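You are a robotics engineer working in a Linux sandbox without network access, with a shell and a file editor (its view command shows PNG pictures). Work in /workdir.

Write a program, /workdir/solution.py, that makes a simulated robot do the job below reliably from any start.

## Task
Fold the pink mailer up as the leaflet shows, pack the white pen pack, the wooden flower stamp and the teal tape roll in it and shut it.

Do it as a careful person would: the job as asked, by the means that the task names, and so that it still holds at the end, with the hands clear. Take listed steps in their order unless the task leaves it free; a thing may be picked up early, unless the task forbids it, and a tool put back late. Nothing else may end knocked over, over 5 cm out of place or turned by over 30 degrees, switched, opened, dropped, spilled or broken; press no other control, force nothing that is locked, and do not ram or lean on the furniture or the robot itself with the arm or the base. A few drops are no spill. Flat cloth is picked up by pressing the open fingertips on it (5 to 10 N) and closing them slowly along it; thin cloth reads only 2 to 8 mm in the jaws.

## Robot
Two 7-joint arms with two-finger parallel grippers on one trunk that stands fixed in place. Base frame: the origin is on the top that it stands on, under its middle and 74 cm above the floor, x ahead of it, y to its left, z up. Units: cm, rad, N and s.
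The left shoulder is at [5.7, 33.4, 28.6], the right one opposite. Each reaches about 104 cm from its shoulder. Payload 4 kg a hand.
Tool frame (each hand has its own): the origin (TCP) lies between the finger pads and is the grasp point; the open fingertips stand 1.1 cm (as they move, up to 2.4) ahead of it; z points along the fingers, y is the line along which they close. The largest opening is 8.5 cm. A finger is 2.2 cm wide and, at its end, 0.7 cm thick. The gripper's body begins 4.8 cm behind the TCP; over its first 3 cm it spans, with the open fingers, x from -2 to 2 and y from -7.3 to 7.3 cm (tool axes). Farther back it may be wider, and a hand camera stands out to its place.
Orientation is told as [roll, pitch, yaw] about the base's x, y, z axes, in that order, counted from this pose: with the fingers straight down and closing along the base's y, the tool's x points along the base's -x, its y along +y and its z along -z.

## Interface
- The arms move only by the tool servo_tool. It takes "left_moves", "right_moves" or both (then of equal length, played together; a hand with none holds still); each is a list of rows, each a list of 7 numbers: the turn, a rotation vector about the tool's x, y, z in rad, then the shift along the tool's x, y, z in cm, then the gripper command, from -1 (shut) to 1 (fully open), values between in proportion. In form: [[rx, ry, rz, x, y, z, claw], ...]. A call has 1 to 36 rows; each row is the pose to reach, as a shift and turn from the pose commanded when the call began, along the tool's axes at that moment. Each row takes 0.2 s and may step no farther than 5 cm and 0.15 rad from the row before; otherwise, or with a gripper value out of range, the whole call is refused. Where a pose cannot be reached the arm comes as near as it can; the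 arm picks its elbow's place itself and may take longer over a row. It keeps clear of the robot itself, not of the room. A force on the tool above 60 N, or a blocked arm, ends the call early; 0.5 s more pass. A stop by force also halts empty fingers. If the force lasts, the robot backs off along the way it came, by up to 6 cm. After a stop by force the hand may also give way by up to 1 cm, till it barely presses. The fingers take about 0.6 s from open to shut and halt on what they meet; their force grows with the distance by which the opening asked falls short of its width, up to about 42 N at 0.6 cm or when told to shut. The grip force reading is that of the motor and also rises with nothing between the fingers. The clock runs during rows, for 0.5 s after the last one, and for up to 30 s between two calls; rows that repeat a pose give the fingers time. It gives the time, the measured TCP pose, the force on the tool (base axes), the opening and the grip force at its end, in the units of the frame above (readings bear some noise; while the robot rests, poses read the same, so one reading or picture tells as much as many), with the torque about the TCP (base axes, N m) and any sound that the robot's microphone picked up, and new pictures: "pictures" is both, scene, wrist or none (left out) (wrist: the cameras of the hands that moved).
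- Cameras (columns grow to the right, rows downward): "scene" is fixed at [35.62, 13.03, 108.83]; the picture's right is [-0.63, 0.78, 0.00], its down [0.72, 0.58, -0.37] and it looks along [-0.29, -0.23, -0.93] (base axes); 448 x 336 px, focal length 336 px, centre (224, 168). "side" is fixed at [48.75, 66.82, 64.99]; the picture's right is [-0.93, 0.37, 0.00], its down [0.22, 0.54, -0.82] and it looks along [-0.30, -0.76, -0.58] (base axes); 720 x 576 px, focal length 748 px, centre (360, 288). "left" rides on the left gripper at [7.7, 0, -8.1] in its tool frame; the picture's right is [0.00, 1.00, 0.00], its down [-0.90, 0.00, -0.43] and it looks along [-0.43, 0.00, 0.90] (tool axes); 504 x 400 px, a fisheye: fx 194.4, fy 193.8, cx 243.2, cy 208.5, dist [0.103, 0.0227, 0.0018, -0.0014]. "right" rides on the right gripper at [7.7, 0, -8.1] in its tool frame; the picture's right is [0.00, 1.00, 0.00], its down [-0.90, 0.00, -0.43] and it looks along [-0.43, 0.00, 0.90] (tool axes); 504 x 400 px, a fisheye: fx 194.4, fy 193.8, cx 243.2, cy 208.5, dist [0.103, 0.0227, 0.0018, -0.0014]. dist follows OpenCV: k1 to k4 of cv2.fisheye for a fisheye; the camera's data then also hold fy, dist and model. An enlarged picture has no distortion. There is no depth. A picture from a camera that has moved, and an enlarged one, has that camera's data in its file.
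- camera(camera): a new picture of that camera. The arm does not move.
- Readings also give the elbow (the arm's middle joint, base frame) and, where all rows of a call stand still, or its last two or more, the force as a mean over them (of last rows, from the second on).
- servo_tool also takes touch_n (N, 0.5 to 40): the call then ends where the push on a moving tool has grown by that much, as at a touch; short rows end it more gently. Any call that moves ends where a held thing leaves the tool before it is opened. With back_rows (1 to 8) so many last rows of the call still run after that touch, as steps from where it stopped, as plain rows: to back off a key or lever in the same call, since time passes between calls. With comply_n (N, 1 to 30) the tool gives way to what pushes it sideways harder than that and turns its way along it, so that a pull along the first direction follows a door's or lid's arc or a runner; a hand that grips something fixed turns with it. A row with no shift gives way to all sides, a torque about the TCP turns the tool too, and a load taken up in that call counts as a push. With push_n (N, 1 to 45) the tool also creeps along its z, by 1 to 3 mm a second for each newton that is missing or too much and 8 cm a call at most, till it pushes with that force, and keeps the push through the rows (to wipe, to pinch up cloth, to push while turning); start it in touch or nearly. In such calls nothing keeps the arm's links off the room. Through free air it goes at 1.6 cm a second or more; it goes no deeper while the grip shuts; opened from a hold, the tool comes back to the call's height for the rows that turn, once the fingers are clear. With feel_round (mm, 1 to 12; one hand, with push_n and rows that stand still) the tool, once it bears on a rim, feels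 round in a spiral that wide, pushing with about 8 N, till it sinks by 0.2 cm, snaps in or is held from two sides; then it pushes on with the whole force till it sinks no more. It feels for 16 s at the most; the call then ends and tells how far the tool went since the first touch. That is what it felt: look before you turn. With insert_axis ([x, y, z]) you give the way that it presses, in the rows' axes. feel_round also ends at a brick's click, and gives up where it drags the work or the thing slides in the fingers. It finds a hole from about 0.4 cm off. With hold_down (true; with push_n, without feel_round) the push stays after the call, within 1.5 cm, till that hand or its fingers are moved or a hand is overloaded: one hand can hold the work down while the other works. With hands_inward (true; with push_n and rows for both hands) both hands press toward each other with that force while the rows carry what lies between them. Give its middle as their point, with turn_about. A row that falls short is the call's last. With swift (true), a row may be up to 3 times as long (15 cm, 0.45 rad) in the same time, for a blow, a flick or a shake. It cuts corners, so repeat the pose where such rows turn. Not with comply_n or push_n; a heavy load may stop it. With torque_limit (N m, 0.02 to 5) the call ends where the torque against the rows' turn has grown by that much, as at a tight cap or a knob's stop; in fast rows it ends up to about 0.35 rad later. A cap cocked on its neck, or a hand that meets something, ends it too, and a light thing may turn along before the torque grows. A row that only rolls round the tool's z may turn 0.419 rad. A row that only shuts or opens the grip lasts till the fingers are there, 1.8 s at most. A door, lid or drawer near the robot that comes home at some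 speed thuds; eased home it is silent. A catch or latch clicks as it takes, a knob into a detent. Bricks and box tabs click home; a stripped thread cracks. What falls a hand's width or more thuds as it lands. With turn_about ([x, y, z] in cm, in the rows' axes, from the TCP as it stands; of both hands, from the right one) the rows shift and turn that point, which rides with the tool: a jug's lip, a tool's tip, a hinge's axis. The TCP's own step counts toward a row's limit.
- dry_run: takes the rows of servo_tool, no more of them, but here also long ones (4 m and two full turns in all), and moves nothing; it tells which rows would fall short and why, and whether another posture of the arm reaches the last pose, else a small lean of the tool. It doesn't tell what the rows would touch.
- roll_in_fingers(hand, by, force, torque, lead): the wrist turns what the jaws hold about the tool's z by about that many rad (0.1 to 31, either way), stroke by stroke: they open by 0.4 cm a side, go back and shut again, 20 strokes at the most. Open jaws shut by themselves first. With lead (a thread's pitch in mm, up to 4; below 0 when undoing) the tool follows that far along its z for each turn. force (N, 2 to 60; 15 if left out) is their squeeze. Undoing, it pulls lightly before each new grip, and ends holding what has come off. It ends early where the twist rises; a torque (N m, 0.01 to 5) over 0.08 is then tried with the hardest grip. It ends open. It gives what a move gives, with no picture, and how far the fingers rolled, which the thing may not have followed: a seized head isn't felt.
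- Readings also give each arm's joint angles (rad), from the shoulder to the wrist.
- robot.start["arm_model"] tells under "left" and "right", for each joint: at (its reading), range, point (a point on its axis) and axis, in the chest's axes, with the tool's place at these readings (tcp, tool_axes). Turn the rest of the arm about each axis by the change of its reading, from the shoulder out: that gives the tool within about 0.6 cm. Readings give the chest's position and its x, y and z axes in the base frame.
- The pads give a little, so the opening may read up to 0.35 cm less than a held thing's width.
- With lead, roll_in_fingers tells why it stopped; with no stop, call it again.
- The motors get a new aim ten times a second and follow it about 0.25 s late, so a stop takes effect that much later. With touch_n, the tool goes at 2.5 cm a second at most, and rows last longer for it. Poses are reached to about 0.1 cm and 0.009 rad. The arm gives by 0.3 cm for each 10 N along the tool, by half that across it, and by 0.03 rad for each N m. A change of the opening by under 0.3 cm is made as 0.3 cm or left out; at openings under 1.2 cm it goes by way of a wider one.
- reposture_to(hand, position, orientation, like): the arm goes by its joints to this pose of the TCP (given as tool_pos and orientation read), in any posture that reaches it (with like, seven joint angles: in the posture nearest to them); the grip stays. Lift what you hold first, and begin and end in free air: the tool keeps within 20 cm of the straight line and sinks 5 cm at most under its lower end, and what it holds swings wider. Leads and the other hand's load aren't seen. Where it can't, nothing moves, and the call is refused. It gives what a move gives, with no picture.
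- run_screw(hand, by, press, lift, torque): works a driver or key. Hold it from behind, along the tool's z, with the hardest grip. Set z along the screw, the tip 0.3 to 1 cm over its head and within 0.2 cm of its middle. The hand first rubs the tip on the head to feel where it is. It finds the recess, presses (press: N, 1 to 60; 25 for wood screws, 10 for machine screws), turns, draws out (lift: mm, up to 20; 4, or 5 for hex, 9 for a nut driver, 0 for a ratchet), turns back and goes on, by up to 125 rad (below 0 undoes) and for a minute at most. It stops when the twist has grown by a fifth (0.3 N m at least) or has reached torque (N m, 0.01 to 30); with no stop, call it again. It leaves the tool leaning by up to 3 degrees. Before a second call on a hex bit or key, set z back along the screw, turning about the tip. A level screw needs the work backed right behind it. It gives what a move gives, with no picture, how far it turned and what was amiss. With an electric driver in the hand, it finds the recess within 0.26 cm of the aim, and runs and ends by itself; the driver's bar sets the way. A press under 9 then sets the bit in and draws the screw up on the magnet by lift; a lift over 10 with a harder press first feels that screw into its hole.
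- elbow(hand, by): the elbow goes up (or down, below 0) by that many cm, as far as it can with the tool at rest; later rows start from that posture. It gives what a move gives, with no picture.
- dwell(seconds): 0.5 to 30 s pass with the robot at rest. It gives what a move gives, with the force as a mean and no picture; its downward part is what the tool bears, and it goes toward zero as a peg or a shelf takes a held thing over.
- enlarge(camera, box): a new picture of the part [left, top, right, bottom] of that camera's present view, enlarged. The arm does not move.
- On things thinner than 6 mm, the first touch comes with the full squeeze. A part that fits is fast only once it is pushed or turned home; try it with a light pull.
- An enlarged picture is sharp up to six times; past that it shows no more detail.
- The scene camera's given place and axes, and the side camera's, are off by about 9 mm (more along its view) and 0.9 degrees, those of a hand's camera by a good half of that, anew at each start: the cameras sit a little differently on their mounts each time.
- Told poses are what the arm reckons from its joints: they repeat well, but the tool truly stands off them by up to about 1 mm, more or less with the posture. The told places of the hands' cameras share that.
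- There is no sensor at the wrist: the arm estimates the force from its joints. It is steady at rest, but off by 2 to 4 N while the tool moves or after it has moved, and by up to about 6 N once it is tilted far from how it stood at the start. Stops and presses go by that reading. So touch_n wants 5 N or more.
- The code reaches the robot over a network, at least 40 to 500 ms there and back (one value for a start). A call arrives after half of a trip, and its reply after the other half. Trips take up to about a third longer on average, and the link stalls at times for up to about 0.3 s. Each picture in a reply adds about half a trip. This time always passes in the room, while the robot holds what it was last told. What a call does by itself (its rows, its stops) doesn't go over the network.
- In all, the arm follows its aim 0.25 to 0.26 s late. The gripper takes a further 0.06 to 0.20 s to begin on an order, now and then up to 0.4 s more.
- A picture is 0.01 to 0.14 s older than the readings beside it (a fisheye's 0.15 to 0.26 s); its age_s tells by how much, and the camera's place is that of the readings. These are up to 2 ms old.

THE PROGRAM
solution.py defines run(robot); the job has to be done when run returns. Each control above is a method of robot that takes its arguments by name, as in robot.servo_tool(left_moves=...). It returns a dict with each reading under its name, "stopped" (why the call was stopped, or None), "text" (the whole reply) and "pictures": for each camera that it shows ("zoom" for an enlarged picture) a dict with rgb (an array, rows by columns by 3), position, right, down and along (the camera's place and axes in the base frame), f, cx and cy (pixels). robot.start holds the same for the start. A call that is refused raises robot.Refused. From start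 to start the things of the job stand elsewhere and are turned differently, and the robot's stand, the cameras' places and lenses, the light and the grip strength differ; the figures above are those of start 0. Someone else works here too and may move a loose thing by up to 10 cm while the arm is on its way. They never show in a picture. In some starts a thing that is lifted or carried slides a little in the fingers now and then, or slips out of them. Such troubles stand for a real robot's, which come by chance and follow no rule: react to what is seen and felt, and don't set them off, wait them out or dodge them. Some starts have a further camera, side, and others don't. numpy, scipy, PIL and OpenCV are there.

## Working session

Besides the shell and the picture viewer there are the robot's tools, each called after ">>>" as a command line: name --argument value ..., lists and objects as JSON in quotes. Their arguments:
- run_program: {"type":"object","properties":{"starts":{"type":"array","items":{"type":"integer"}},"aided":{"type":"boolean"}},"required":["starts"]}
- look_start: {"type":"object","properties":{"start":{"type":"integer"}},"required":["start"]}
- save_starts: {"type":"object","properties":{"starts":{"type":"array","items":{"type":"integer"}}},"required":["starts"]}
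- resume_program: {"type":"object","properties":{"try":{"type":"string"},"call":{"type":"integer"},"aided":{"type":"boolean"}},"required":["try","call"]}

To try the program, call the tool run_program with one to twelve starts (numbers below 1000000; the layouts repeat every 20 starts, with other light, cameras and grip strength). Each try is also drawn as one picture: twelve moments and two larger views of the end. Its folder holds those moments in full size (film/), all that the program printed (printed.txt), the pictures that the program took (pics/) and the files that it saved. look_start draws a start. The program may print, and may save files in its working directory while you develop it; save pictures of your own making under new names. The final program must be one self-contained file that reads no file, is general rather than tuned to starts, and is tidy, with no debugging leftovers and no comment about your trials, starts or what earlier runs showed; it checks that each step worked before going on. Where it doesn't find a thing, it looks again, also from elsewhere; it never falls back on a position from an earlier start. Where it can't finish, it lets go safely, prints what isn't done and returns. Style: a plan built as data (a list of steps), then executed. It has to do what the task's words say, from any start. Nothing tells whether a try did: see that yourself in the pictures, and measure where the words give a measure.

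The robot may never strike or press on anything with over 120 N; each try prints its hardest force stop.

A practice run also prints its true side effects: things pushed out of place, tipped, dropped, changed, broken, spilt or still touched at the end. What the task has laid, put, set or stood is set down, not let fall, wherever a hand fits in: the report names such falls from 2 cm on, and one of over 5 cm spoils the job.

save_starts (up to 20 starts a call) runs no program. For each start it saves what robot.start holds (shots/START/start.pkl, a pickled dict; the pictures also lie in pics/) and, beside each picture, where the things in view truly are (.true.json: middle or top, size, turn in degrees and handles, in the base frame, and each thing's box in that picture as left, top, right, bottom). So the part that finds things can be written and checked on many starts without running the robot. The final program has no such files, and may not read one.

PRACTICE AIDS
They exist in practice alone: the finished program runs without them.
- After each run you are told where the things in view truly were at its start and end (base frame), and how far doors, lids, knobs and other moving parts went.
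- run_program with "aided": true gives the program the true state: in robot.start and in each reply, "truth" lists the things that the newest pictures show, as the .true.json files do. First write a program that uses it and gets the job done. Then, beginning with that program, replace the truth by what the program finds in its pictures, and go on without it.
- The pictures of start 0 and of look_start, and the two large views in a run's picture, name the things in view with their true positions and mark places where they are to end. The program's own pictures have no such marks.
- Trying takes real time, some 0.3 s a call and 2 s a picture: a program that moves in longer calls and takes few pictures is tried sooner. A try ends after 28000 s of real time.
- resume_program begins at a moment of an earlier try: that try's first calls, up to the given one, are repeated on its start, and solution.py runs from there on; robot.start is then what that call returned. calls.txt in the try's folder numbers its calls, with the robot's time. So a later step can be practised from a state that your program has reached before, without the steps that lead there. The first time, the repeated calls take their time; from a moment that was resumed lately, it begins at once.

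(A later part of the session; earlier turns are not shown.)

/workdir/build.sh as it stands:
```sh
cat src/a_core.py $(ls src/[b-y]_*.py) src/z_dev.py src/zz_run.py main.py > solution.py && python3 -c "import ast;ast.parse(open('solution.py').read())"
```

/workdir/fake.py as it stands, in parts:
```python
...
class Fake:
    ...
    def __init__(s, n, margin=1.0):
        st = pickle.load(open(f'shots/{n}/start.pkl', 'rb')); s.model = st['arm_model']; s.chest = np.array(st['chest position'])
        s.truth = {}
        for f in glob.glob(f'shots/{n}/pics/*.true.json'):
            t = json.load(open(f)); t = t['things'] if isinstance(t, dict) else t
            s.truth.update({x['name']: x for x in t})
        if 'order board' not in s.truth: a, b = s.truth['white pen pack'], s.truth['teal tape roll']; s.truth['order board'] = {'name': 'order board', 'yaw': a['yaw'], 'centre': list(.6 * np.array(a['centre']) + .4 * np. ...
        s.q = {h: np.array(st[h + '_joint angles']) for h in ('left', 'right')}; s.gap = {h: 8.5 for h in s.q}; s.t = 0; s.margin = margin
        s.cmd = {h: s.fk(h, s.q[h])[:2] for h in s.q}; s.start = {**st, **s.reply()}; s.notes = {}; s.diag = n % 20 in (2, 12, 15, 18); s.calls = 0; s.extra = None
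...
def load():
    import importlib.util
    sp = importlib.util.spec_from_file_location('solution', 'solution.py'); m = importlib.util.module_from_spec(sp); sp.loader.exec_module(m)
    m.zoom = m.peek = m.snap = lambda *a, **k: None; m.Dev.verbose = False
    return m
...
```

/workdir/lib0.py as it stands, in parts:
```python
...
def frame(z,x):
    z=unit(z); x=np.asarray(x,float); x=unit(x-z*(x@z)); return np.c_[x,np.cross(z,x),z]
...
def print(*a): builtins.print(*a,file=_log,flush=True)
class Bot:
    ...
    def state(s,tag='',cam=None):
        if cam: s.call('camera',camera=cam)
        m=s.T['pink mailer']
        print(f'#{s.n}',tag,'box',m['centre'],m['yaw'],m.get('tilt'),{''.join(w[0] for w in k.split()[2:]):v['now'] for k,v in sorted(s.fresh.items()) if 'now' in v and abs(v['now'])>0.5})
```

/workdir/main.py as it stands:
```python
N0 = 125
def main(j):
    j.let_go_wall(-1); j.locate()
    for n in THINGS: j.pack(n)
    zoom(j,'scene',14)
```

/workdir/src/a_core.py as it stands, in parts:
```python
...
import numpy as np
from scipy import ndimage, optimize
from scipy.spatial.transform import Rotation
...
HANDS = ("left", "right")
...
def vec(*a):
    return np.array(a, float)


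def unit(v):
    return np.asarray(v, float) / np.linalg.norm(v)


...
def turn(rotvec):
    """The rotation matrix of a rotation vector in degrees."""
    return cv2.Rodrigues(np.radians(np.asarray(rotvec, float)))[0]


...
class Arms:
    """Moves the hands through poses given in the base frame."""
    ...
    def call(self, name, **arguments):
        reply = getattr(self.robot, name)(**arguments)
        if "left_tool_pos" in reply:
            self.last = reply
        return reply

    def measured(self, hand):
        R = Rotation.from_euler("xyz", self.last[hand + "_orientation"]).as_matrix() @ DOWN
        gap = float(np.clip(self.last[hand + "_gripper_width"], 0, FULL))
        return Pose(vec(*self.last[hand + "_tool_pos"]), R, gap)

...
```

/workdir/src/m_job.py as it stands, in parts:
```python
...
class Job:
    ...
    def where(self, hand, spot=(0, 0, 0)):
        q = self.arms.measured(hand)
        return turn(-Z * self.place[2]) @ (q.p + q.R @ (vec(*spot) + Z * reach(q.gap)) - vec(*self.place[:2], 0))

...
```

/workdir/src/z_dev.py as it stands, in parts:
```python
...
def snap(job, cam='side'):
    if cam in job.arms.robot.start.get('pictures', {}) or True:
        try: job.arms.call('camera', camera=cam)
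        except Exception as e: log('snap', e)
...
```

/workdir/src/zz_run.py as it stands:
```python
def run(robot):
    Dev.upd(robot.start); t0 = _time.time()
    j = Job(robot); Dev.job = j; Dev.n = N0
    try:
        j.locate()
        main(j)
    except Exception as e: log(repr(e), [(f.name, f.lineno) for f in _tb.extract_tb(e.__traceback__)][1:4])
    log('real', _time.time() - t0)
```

View /workdir/v/m.png

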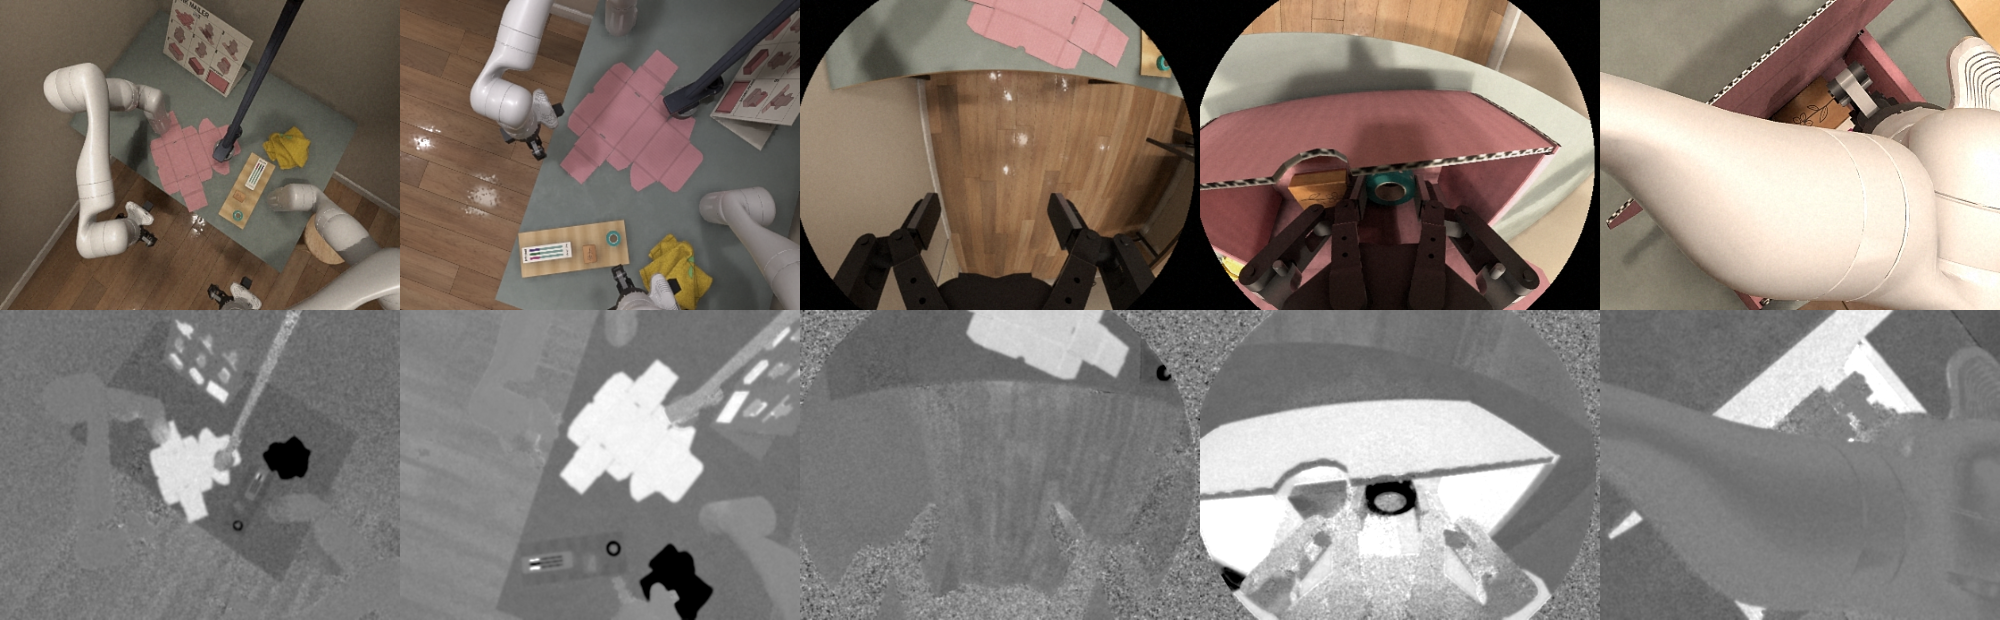

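```bash
cd /workdir && cat > src/c_shapes.py <<'E'


# ---------------------------------------------------------------- shapes

CARD = 0.3
Fold = namedtuple("Fold", "parent hinge outward plate")


class Plate:
    """A flat piece, with points along its outline, the outward direction at each, and points on its face."""

    def __init__(self, outline, thickness=CARD, spacing=0.7):
        self.thickness = thickness
        self.corners = np.c_[np.array(outline, float), np.zeros(len(outline))]
        sides = np.roll(self.corners, -1, 0) - self.corners
        up = unit(np.cross(self.corners, sides).sum(0))
        edge, outward = [], []
        for corner, side in zip(self.corners, sides):
            n = max(1, round(np.linalg.norm(side) / spacing))
            edge += [corner + side * (k + 0.5) / n for k in range(n)]
            outward += [unit(np.cross(side, up))] * n
        self.edge, self.outward = np.array(edge), np.array(outward)
        self.face = (self.edge - spacing * self.outward)[1::3]


def blank():
    """The mailer's panels as they lie flat. Those that it has twice are named with the sign of their end."""
    def across(*half):
        return Plate([*half, *[(-u, v) for u, v in half[::-1]]])

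    folds = {
        "floor": Fold(None, 0 * X, X, across((9.33, -5.15), (9.33, 5.15))),
        "front": Fold("floor", -5.15 * Y, -Y, across((9.15, -5.15), (9.15, -12.4), (1.0, -12.4), (0.5, -11.5))),
        "back": Fold("floor", 5.15 * Y, Y, across((9.15, 5.15), (9.15, 12.48))),
        "lid": Fold("back", 12.48 * Y, Y, across((8.25, 12.48), (8.25, 22.5))),
        "flap": Fold("lid", 22.5 * Y, Y, across((7.9, 22.5), (7.9, 27.3), (7.3, 28.7), (5.9, 29.3))),
    }
    for s in (1, -1):
        def end(*outline):
            return Plate([(s * u, v) for u, v in outline])

        def along(*half):
            return end(*half, *[(u, -v) for u, v in half[::-1]])

        ear = ((9.0, 5.45), (13.75, 5.45), (13.75, 10.7), (11.6, 12.15), (9.0, 12.2))
        wing = ((0, 0.3), (1.5, 0.55), (3, 1.3), (4.5, 2.5), (6.4, 4.7), (6.4, 7.2), (0, 9.3))
        folds["outer", s] = Fold("floor", 9.33 * s * X, s * X, along((9.33, 5.3), (16.63, 5.3)))
        folds["top", s] = Fold(("outer", s), 16.63 * s * X, s * X, along((16.63, 5.3), (17.31, 5.3)))
        folds["inner", s] = Fold(("top", s), 17.31 * s * X, s * X, along((17.31, 4.85), (24.45, 4.6), (24.45, 1), (24.75, 0.9)))
        folds["front ear", s] = Fold("front", 9.0 * s * X, s * X, end(*[(u, -v) for u, v in ear]))
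        folds["back ear", s] = Fold("back", 9.0 * s * X, s * X, end(*ear))
        folds["wing", s] = Fold("lid", 8.17 * s * X, s * X, end(*[(8.17 + w, 12.48 + r) for w, r in wing]))
    return folds


FOLDS = blank()


class Mailer:
    """The mailer in a state: x, y and yaw of its floor, and the angle of each fold that is not flat."""

    @staticmethod
    def parts(state):
        frames = {None: (turn(Z * state["yaw"]), vec(state["x"], state["y"], CARD / 2))}
        for name, fold in FOLDS.items():
            (R, t), bend = frames[fold.parent], turn(state.get(name, 0) * vec(fold.outward[1], -fold.outward[0], 0))
            frames[name] = R @ bend, t + R @ (fold.hinge - bend @ fold.hinge)
        return [(fold.plate, *frames[name]) for name, fold in FOLDS.items()]

    @staticmethod
    def colour(r, g, b):
        return 5 * (r + b - 2 * g) / (r + 80)


def rim(parts, eye):
    """The outline points in sight from the eye: their part, their place in it, and their outward direction there."""
    owner = np.concatenate([np.full(len(part[0].edge), k) for k, part in enumerate(parts)])
    local = []
    for plate, R, t in parts:
        seen_from = (eye - t) @ R
        side = np.full(len(plate.edge), np.sign(seen_from[2]))
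        if plate.thickness > CARD:
            side[((seen_from - plate.edge) * plate.outward).sum(1) > 0] *= -1
        local.append(plate.edge + np.outer(side, Z * plate.thickness / 2))
    local, outward = np.concatenate(local), np.concatenate([part[0].outward for part in parts])
    points, free = placed(parts, owner, local), np.ones(len(owner), bool)
    for k, (plate, R, t) in enumerate(parts):
        a, b = (eye - t) @ R, (points - t) @ R
        hit = (a + (b - a) * (a[2] / (a[2] - b[:, 2] + 1e-9))[:, None])[:, :2]
        inside = ((hit > plate.corners.min(0)[:2] + 0.1) & (hit < plate.corners.max(0)[:2] - 0.1)).all(1)
        free &= ~(inside & (a[2] * b[:, 2] < 0) & (owner != k))
    return owner[free], local[free], outward[free]


def placed(parts, owner, local):
    """Points of parts in the base frame."""
    R, t = (np.array([part[k] for part in parts]) for k in (1, 2))
    return np.einsum("nij,nj->ni", R[owner], local) + t[owner]
E
cat > src/e_eyes.py <<'E'


# ---------------------------------------------------------------- eyes

CAMERAS = ("scene", "side", *HANDS)


def sample(image, pixels):
    """The image's values at these places, and zero outside it."""
    return cv2.remap(image, (pixels - 0.5).astype(np.float32), None, cv2.INTER_LINEAR)


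class View:
    """One picture. Its camera's error is a shift and a turn in the axes of the camera's mount."""

    def __init__(self, camera, picture, mount=np.eye(3)):
        self.index, self.picture, self.mount = CAMERAS.index(camera), picture, mount
        self.maps = {}
        self.correct(np.zeros((len(CAMERAS), 6)))

    def correct(self, errors):
        error = errors[self.index]
        self.eye = vec(*self.picture["position"]) + self.mount @ error[:3]
        self.axes = turn(self.mount @ error[3:]) @ np.array([self.picture[k] for k in ("right", "down", "along")]).T
        return self

    def project(self, points):
        c, d = self.picture, (points - self.eye) @ self.axes
        if c.get("model") == "fisheye":
            r = np.hypot(d[..., 0], d[..., 1]) + 1e-9
            angle = np.arctan2(r, np.maximum(d[..., 2], 0))
            scale = angle * np.polyval([*c["dist"][::-1], 1], angle ** 2) / r * np.where(angle < 1.08, 1, 9)
        else:
            scale = 1 / np.maximum(d[..., 2], 1)
        return d[..., :2] * scale[..., None] * (c["f"], c.get("fy", c["f"])) + (c["cx"], c["cy"])

    def map(self, shape):
        """How much each pixel looks like the shape's colour, and how that changes to the right and down."""
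        if shape not in self.maps:
            rgb = cv2.GaussianBlur(np.asarray(self.picture["rgb"], np.float32), (0, 0), 0.7)
            like = np.clip(shape.colour(*cv2.split(rgb)), -0.3, 1.1)
            slope = [ndimage.gaussian_filter(like, 1.0, order) for order in ((0, 1), (1, 0))]
            self.maps[shape] = like, np.dstack(slope)
        return self.maps[shape]

    def match(self, shape, parts, span):
        """Pair outline points with the places, within that span, where the shape's colour ends.

        Gives for each pair the part, the point in it, the pixel, the outward direction and the size of a pixel.
        """
        owner, local, outward = rim(parts, self.eye)
        points = placed(parts, owner, local)
        pixel = self.project(points)
        ahead, out = (self.project(placed(parts, owner, local + 0.05 * d)) - pixel for d in (np.cross(Z, outward), outward))
        normal = ahead[:, ::-1] * (1, -1) / (np.linalg.norm(ahead, axis=1, keepdims=True) + 1e-9)
        normal *= np.sign((normal * out).sum(1))[:, None]
        size = np.linalg.norm(points - self.eye, axis=1) / self.picture["f"]
        line, stride = np.arange(-20, 21), np.maximum(span / size, 2.5) / 20
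        slope = sample(self.map(shape)[1], pixel[:, None] + (stride[:, None] * line)[..., None] * normal[:, None])
        drop = -np.einsum("nkc,nc->nk", slope, normal)
        askew = np.abs(np.einsum("nkc,nc->nk", slope, normal[:, ::-1] * (1, -1)))
        before, here, after = drop[:, :-2], drop[:, 1:-1], drop[:, 2:]
        worth = (here > before) * (here >= after) * (here > 0.1) * (here > 2.2 * askew[:, 1:-1]) * np.minimum(here, 0.3)
        best = np.arange(len(owner)), (worth * (1 - (line[1:-1] / 26) ** 2)).argmax(1)
        found = worth[best] > 0
        offset = line[1:-1][best[1]] + (after - before)[best] / np.maximum(4 * here - 2 * (before + after), 1e-9)[best]
        target = pixel + (stride * offset)[:, None] * normal
        return owner[found], local[found], target[found], normal[found], size[found]


class Eyes:
    """Takes pictures, fits shapes to them, and learns how far each camera is off its told place."""

    def __init__(self, arms):
        self.arms = arms
        self.fixed = {name: View(name, picture) for name, picture in arms.robot.start["pictures"].items() if name in CAMERAS[:2]}
        self.errors = np.zeros((len(CAMERAS), 6))
        self.trust = np.diag(np.repeat([1.0, 0.7, 1.0, 0.7, 0.4, 0.4, 0.4, 0.4], 3) ** -2)

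    def look(self, point, radius, hands=HANDS):
        """Views of what lies within that radius of a point, from the fixed cameras and those of these hands."""
        views = []
        for name, view in self.fixed.items():
            full = vec(*view.picture["rgb"].shape[1::-1])
            part = np.clip(2 * radius * view.picture["f"] / np.linalg.norm(point - view.eye) / full[1], 1 / 6, 1)
            corner = np.clip(view.correct(self.errors).project(point) - part * full / 2, 0, (1 - part) * full)
            reply = self.arms.call("enlarge", camera=name, box=[int(k) for k in (*corner, *(corner + part * full))])
            views.append(View(name, reply["pictures"]["zoom"]))
        for hand in hands:
            views.append(View(hand, self.arms.call("camera", camera=hand)["pictures"][hand], self.arms.measured(hand).R))
        return [view.correct(self.errors) for view in views]

    @staticmethod
    def support(views, shape, state, span=0.2):
        """How many outline points of the shape in this state the views bear out."""
        parts = shape.parts(state)
        return sum(len(view.match(shape, parts, span)[0]) for view in views)

    @staticmethod
    def search(views, shape, state, radius, turns, cell=0.5):
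        """The state, shifted within that radius and turned by one of these angles, that best covers the shape's colour."""
        parts = shape.parts({**state, "x": 0, "y": 0})
        points = np.concatenate([plate.face @ R.T + t for plate, R, t in parts])
        weights = np.ones(len(points))
        if len(parts) == 1:
            plate, R, t = parts[0]
            around = (plate.edge + 1.2 * plate.outward)[1::3] @ R.T + t
            points, weights = np.r_[points, around], np.r_[weights, -weights]
        n, margin = int(radius / cell), int(np.hypot(*points.T[:2]).max() / cell) + 1
        steps = np.arange(-n - margin, n + margin + 1) * cell
        grid = np.stack(np.meshgrid(state["x"] + steps, state["y"] + steps, 0, indexing="ij"), -1)[:, :, 0]
        levels = np.round(points[:, 2] / 1.5)
        layers = {k: sum(sample(view.map(shape)[0], view.project(grid + Z * points[levels == k, 2].mean())) for view in views)
                  for k in set(levels)}
        scores = np.zeros((len(turns), 2 * n + 1, 2 * n + 1), np.float32)
        for score, angle in zip(scores, turns):
            cells = np.round(points @ turn(Z * angle).T / cell).astype(int) + margin
            for (i, j, _), level, weight in zip(cells, levels, weights):
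                score += float(weight) * layers[level][i:i + 2 * n + 1, j:j + 2 * n + 1]
        k, i, j = np.unravel_index(scores.argmax(), scores.shape)
        return {**state, "x": state["x"] + (i - n) * cell, "y": state["y"] + (j - n) * cell, "yaw": state["yaw"] + turns[k]}

    def fit(self, views, shape, state, doubt, span=1.5, learn=False):
        """Refine the entries of the state that are in doubt by that much, and with learn the cameras' errors too.

        Returns the new state and the doubt that is left.
        """
        n = len(doubt)
        prior, trust = vec(*[state.get(k, 0) for k in doubt]), np.diag(vec(*doubt.values()) ** -2)
        if learn:
            prior, trust = np.r_[prior, self.errors.ravel()], linalg.block_diag(trust, self.trust)

        def arrange(x):
            if learn:
                for view in views:
                    view.correct(x[n:].reshape(-1, 6))
            return shape.parts({**state, **dict(zip(doubt, x))})

        def misses(x, matches):
            parts = arrange(x)
            return np.concatenate([((view.project(placed(parts, owner, local)) - target) * normal).sum(1) * size
                                   for view, (owner, local, target, normal, size) in zip(views, matches)])

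        x = prior
        for span in np.geomspace(span, 0.25, 6):
            parts = arrange(x)
            matches = [view.match(shape, parts, span) for view in views]
            noise = np.hypot(0.05, 0.5 * np.concatenate([match[-1] for match in matches]))
            miss = misses(x, matches)
            J = np.array([misses(x + 1e-4 * e, matches) - miss for e in np.eye(len(x))]).T / 1e-4
            J[np.abs(J).max(1, initial=0) > 50] = 0
            step = 0 * x
            for _ in range(5):
                weight = 1 / (8 * noise ** 2 * (1 + ((miss + J @ step) / np.hypot(noise, span / 3)) ** 2) ** 2)
                known = J.T @ (weight[:, None] * J) + trust
                step = np.linalg.solve(known, trust @ (prior - x) - J.T @ (weight * miss))
            x = x + step
        arrange(x)
        spread = np.linalg.inv(known)
        if learn:
            self.errors, self.trust = x[n:].reshape(-1, 6), np.linalg.inv(spread[n:, n:])
        return {**state, **dict(zip(doubt, x))}, dict(zip(doubt, np.sqrt(np.diag(spread))))
E
sed -i 's/from scipy import ndimage, optimize/from scipy import linalg, ndimage/' src/a_core.py; sh build.sh
cat > vt.py <<'E'
"""helpers for offline vision tests"""
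import pickle,json,glob,time,numpy as np,cv2
from PIL import Image
from fake import load
m=load()
def truth(n):
    T={}
    for f in glob.glob(f'shots/{n}/pics/*.true.json'):
        t=json.load(open(f)); t=t['things'] if isinstance(t,dict) else t
        T.update({x['name']:x for x in t})
    return T
class R0:
    def __init__(s,n): s.start=pickle.load(open(f'shots/{n}/start.pkl','rb'))
def start(n):
    a=m.Arms(R0(n)); e=m.Eyes(a); P=a.robot.start['pictures']
    return e,[m.View(k,P[k],a.measured(k).R if k in m.HANDS else np.eye(3)) for k in m.CAMERAS]
def draw(views,shape,state,w=600,span=.3,crop=False):
    out=[]
    for v in views:
        im=v.picture['rgb']; k=3; im=cv2.resize(im,None,fx=k,fy=k,interpolation=cv2.INTER_CUBIC); parts=shape.parts(state)
        o,l,_=m.rim(parts,v.eye); Q=v.project(m.placed(parts,o,l))*k
        for q in Q: cv2.circle(im,tuple(np.clip(q,-9,9999).astype(int)),2,(0,0,255),-1)
        for q in v.match(shape,parts,span)[2]: cv2.circle(im,tuple((q*k).astype(int)),2,(0,255,0),-1)
        if crop:
            Q=np.clip(Q,0,im.shape[1::-1]); c=(Q.min(0)+Q.max(0))/2; h=max(np.ptp(Q,axis=0).max()*.75,40); im=cv2.getRectSubPix(im,(int(2*h),int(1.6*h)),tuple(map(float,c)))
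        out.append(cv2.resize(im,(w,int(w*.8)),interpolation=cv2.INTER_AREA))
    return np.hstack(out)
def save(rows): 
    W=max(r.shape[1] for r in rows); Image.fromarray(np.vstack([np.pad(r,((0,0),(0,W-r.shape[1]),(0,0))) for r in rows])).save('v/m.png')
E
cat > e3.py <<'E'
from vt import *
for n in list(range(20)):
    e,V=start(n); T=truth(n)['pink mailer']; t0=time.time()
    s=e.search(V,m.Mailer,{'x':22,'y':-5,'yaw':0},35,range(-90,270,5),1.0); t1=time.time()
    s2,d=e.fit(V,m.Mailer,s,{'x':9,'y':9,'yaw':20},4,True)
    tr=np.r_[T['centre'][:2],T['yaw']]
    print(n,m.vec(*s.values())-tr,m.vec(*s2.values())-tr,m.vec(*d.values()),[e.support([v],m.Mailer,s2) for v in V],np.abs(e.errors).max(1),round(t1-t0,1),round(time.time()-t1,1))
    if n==3: save([draw(V,m.Mailer,s2,500)])
E
python3 e3.py
```

```text
0 [ -7.1   3.1 106. ] [ -4.98   4.5  106.62] [0.4  0.42 0.6 ] [29, 40, 19, 16] [1.06 0.55 0.06 0.12] 0.2 0.2
1 [-0.4  0.8  0. ] [-0.06 -0.07 -0.06] [0.33 0.3  0.25] [228, 206, 179, 142] [1.38 0.76 0.27 0.31] 0.1 0.2
2 [-0.9 -1.5  1. ] [0.28 0.13 0.49] [0.33 0.32 0.27] [243, 232, 121, 141] [0.63 0.61 0.26 0.23] 0.1 0.2
3 [-0.6  0.4  1. ] [-0.07 -0.01  0.07] [0.34 0.34 0.31] [210, 240, 57, 98] [0.54 0.6  0.13 0.19] 0.1 0.2
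4 [-0.9 -0.5 -2. ] [ 0.29  0.27 -0.1 ] [0.32 0.31 0.26] [239, 223, 82, 133] [1.54 1.31 0.18 0.27] 0.2 0.2
5 [-0.2  0.2  0. ] [-0.08 -0.05 -0.18] [0.33 0.32 0.27] [234, 141, 91, 104] [0.78 0.18 0.17 0.41] 0.2 0.2
6 [-1.2 -1.   2. ] [-0.26 -0.15  0.05] [0.31 0.3  0.25] [230, 220, 107, 126] [0.81 1.17 0.36 0.41] 0.2 0.2
7 [-0.4 -0.3 -2. ] [ 0.12 -0.3   0.26] [0.33 0.32 0.26] [244, 227, 97, 85] [0.97 0.85 0.69 0.28] 0.1 0.2
8 [ 0.  -0.4  0. ] [0.75 0.3  0.05] [0.34 0.33 0.28] [197, 179, 79, 99] [0.82 0.5  0.23 0.31] 0.1 0.2
9 [-0.4  0.3  2. ] [0.11 0.46 0.05] [0.32 0.31 0.27] [240, 221, 84, 109] [1.78 0.67 0.28 0.23] 0.1 0.2
10 [ 1.2  0.1 -2. ] [0.93 0.32 0.18] [0.33 0.32 0.25] [223, 202, 73, 113] [0.5  0.41 0.66 0.48] 0.1 0.2
11 [ 0.9 -0.2  1. ] [ 0.25 -0.21  0.59] [0.33 0.32 0.26] [241, 193, 143, 123] [0.94 0.72 0.54 0.25] 0.2 0.2
12 [-0.4 -1.4  2. ] [-0.08  0.52  0.14] [0.33 0.31 0.28] [239, 170, 123, 118] [0.59 0.92 0.35 0.3 ] 0.1 0.2
13 [0.7 0.9 1. ] [ 0.04  0.04 -0.61] [0.32 0.32 0.27] [228, 157, 110, 77] [0.64 0.39 0.25 0.27] 0.2 0.2
14 [0.5 1.  3. ] [0.17 0.21 0.23] [0.32 0.3  0.25] [207, 228, 94, 193] [0.53 0.76 0.34 0.34] 0.2 0.2
15 [-0.4  0.3 -2. ] [-0.04  0.19  0.16] [0.32 0.31 0.26] [228, 216, 125, 140] [0.41 0.85 0.31 0.39] 0.1 0.2
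16 [ 0.9  0.3 -1. ] [0.52 0.3  0.53] [0.34 0.36 0.32] [216, 173, 28, 178] [2.01 0.33 0.3  0.2 ] 0.1 0.2
17 [ 0.6 -0.2  0. ] [0.35 0.11 0.11] [0.32 0.31 0.26] [201, 234, 97, 148] [0.75 0.51 0.48 0.4 ] 0.1 0.2
18 [-1.2  0.5 -4. ] [ 0.61 -0.12 -0.15] [0.33 0.32 0.27] [227, 232, 115, 151] [0.81 0.54 0.33 0.79] 0.1 0.2
19 [-0.8  0.2  1. ] [ 0.08 -0.01 -0.12] [0.33 0.32 0.27] [221, 177, 104, 136] [0.44 0.67 0.33 0.38] 0.1 0.2
```

```bash
cd /workdir && cat > e4.py <<'E'
from vt import *
e,V=start(0); T=truth(0)['pink mailer']
s=e.search(V,m.Mailer,{'x':22,'y':-5,'yaw':0},35,range(-90,270,5),1.0)
save([draw(V,m.Mailer,s,420)])
E
python3 e4.py
```

```text
(no output)
```

View /workdir/v/m.png

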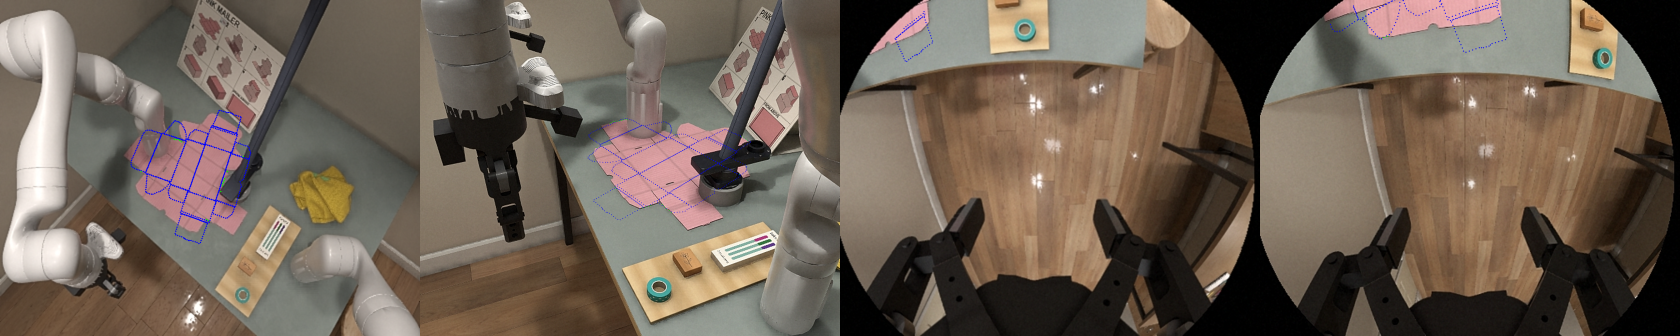

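```bash
cd /workdir && python3 - <<'E'
s=open('src/e_eyes.py').read()
s=s.replace('''CAMERAS = ("scene", "side", *HANDS)
''','''CAMERAS = ("scene", "side", *HANDS)
Fit = namedtuple("Fit", "state doubt support errors trust")
''')
a=s.index('    @staticmethod\n    def support'); b=s.index('    @staticmethod\n    def search')
s=s[:a]+s[b:]
s=s.replace('''        """Refine the entries of the state that are in doubt by that much, and with learn the cameras' errors too.

        Returns the new state and the doubt that is left.
        """''','''        """Refine the entries of the state that are in doubt by that much, and with learn the cameras' errors too.

        The result's support is the number of outline points that the views bear out.
        """''')
s=s.replace('''            if learn:
                for view in views:
                    view.correct(x[n:].reshape(-1, 6))
''','''            for view in views:
                view.correct(x[n:].reshape(-1, 6) if learn else self.errors)
''')
a=s.index('        arrange(x)\n        spread')
s=s[:a]+'''        parts, spread = arrange(x), np.linalg.inv(known)
        cameras = (x[n:].reshape(-1, 6), np.linalg.inv(spread[n:, n:])) if learn else (self.errors, self.trust)
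        return Fit({**state, **dict(zip(doubt, x))}, dict(zip(doubt, np.sqrt(np.diag(spread)))),
                   sum(len(view.match(shape, parts, 0.2)[0]) for view in views), *cameras)
'''
open('src/e_eyes.py','w').write(s)
E
sh build.sh; cat > e3.py <<'E'
from vt import *
from scipy import ndimage
C={}; ims=[]
for n in sorted([int(d.split('/')[1]) for d in glob.glob('shots/*/start.pkl')],key=lambda n:(n%20,n)):
    e,V=start(n); T=truth(n)['pink mailer']
    H=[e.search(V,m.Mailer,{'x':22,'y':-5,'yaw':a},35,range(-20,25,5),1.0) for a in range(-90,270,45)]
    F=sorted([e.fit(V,m.Mailer,s,{'x':9,'y':9,'yaw':20},4,True) for s in H],key=lambda f:-f.support); f=F[0]; C[n]=tuple(f)
    tr=np.r_[T['centre'][:2],T['yaw']]
    for v in V: v.correct(f.errors)
    G=np.stack(np.meshgrid(np.arange(10,70,.25),np.arange(-40,40,.25),0,indexing='ij'),-1)[:,:,0]
    tab=0
    for v in V:
        c=m.sample(cv2.GaussianBlur(v.picture['rgb'].astype(np.float32),(0,0),1),v.project(G)); r,g,b=cv2.split(c)
        tab=tab+((r-b)/(g+20)>.33)*((r-g)/(g+20)>.15)*((r+b-2*g)/(g+20)<.1)*(g>35)*1.
    fl=tab>=1; E=[]
    for y in (-20,-10,0):
        col=fl[:,int((y+40)*4)-2:int((y+40)*4)+3].mean(1); sc=np.convolve(col,np.r_[np.ones(12),-np.ones(12)],'same'); E.append(10+np.argmax(sc>=sc.max()*.97)/4)
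    print(n,m.vec(*f.state.values())-tr,[x.support for x in F[:3]],'edge',E)
pickle.dump(C,open('v/cal0.pkl','wb'))
E
python3 e3.py
```

```text
0 [0.1  0.16 0.19] [471, 122, 119] edge [np.float64(31.75), np.float64(31.75), np.float64(31.5)]
1 [-0.06 -0.07 -0.06] [755, 755, 636] edge [np.float64(36.5), np.float64(36.5), np.float64(36.75)]
21 [0.01 0.13 0.23] [458, 447, 208] edge [np.float64(36.5), np.float64(36.5), np.float64(36.5)]
2 [0.28 0.13 0.49] [737, 736, 153] edge [np.float64(31.75), np.float64(41.5), np.float64(51.5)]
22 [ 0.73 -0.08  0.42] [697, 696, 177] edge [np.float64(32.5), np.float64(42.5), np.float64(52.5)]
42 [ 0.52 -0.12  0.23] [643, 643, 150] edge [np.float64(32.25), np.float64(42.25), np.float64(52.25)]
62 [-0.28 -0.11  0.58] [597, 594, 240] edge [np.float64(31.25), np.float64(41.25), np.float64(51.0)]
82 [-0.55  0.16  0.17] [688, 688, 175] edge [np.float64(30.5), np.float64(40.75), np.float64(50.25)]
102 [-0.1  -0.34  0.35] [720, 719, 184] edge [np.float64(32.0), np.float64(41.5), np.float64(51.5)]
122 [-0.08  0.42  0.33] [758, 757, 172] edge [np.float64(31.0), np.float64(41.0), np.float64(51.0)]
3 [-0.07 -0.01  0.07] [605, 434, 158] edge [np.float64(31.5), np.float64(31.5), np.float64(31.75)]
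23 [0.23 0.16 0.55] [519, 508, 370] edge [np.float64(32.0), np.float64(31.75), np.float64(31.75)]
4 [ 0.29  0.27 -0.1 ] [677, 551, 533] edge [np.float64(37.0), np.float64(36.75), np.float64(36.75)]
24 [ 0.35  0.41 -0.11] [738, 737, 576] edge [np.float64(36.75), np.float64(36.75), np.float64(37.0)]
5 [-0.09 -0.05 -0.18] [571, 570, 434] edge [np.float64(36.5), np.float64(36.5), np.float64(36.5)]
25 [ 0.13 -0.08 -0.02] [590, 590, 444] edge [np.float64(36.75), np.float64(36.75), np.float64(36.5)]
6 [-0.26 -0.15  0.05] [683, 547, 211] edge [np.float64(36.75), np.float64(37.5), np.float64(36.25)]
26 [ 0.32  0.59 -0.04] [656, 523, 210] edge [np.float64(37.0), np.float64(38.25), np.float64(37.0)]
7 [ 0.11 -0.3   0.25] [656, 653, 189] edge [np.float64(36.75), np.float64(36.75), np.float64(36.75)]
27 [ 0.76 -0.12  0.93] [637, 634, 498] edge [np.float64(37.5), np.float64(37.5), np.float64(37.25)]
8 [0.75 0.3  0.05] [554, 463, 207] edge [np.float64(32.5), np.float64(32.25), np.float64(32.25)]
28 [ 0.78  0.45 -0.17] [532, 529, 145] edge [np.float64(32.25), np.float64(32.25), np.float64(32.0)]
9 [0.11 0.45 0.05] [654, 654, 518] edge [np.float64(36.5), np.float64(36.5), np.float64(36.5)]
29 [ 0.53 -0.11 -0.24] [625, 625, 511] edge [np.float64(37.0), np.float64(37.0), np.float64(37.0)]
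10 [0.93 0.33 0.18] [613, 611, 490] edge [np.float64(38.25), np.float64(37.25), np.float64(37.25)]
30 [0.04 0.16 0.16] [746, 746, 582] edge [np.float64(37.5), np.float64(36.75), np.float64(36.75)]
11 [ 0.25 -0.21  0.58] [701, 700, 528] edge [np.float64(36.75), np.float64(36.75), np.float64(36.5)]
31 [ 0.02 -0.03  0.39] [652, 650, 504] edge [np.float64(36.75), np.float64(36.5), np.float64(36.5)]
12 [-0.08  0.52  0.14] [650, 650, 196] edge [np.float64(31.25), np.float64(41.0), np.float64(51.25)]
32 [-0.02 -0.2   0.27] [745, 743, 169] edge [np.float64(31.5), np.float64(41.5), np.float64(51.5)]
13 [ 0.04  0.04 -0.61] [572, 450, 194] edge [np.float64(36.75), np.float64(36.5), np.float64(36.5)]
33 [-0.07  0.16 -0.  ] [632, 483, 196] edge [np.float64(36.75), np.float64(36.5), np.float64(36.5)]
14 [0.17 0.21 0.23] [722, 721, 572] edge [np.float64(39.5), np.float64(37.0), np.float64(37.0)]
34 [-0.52  0.99  0.15] [700, 579, 553] edge [np.float64(39.25), np.float64(36.25), np.float64(36.0)]
15 [-0.04  0.19  0.16] [711, 709, 170] edge [np.float64(36.75), np.float64(40.75), np.float64(51.0)]
35 [ 0.07  0.11 -0.04] [682, 680, 171] edge [np.float64(37.25), np.float64(41.0), np.float64(51.0)]
16 [0.52 0.3  0.53] [595, 594, 210] edge [np.float64(37.0), np.float64(37.0), np.float64(37.0)]
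17 [0.35 0.11 0.11] [680, 668, 521] edge [np.float64(40.0), np.float64(37.0), np.float64(37.0)]
18 [ 0.61 -0.12 -0.15] [725, 160, 159] edge [np.float64(32.0), np.float64(42.25), np.float64(52.0)]
19 [ 0.08 -0.01 -0.12] [638, 513, 220] edge [np.float64(36.75), np.float64(36.75), np.float64(36.75)]
```

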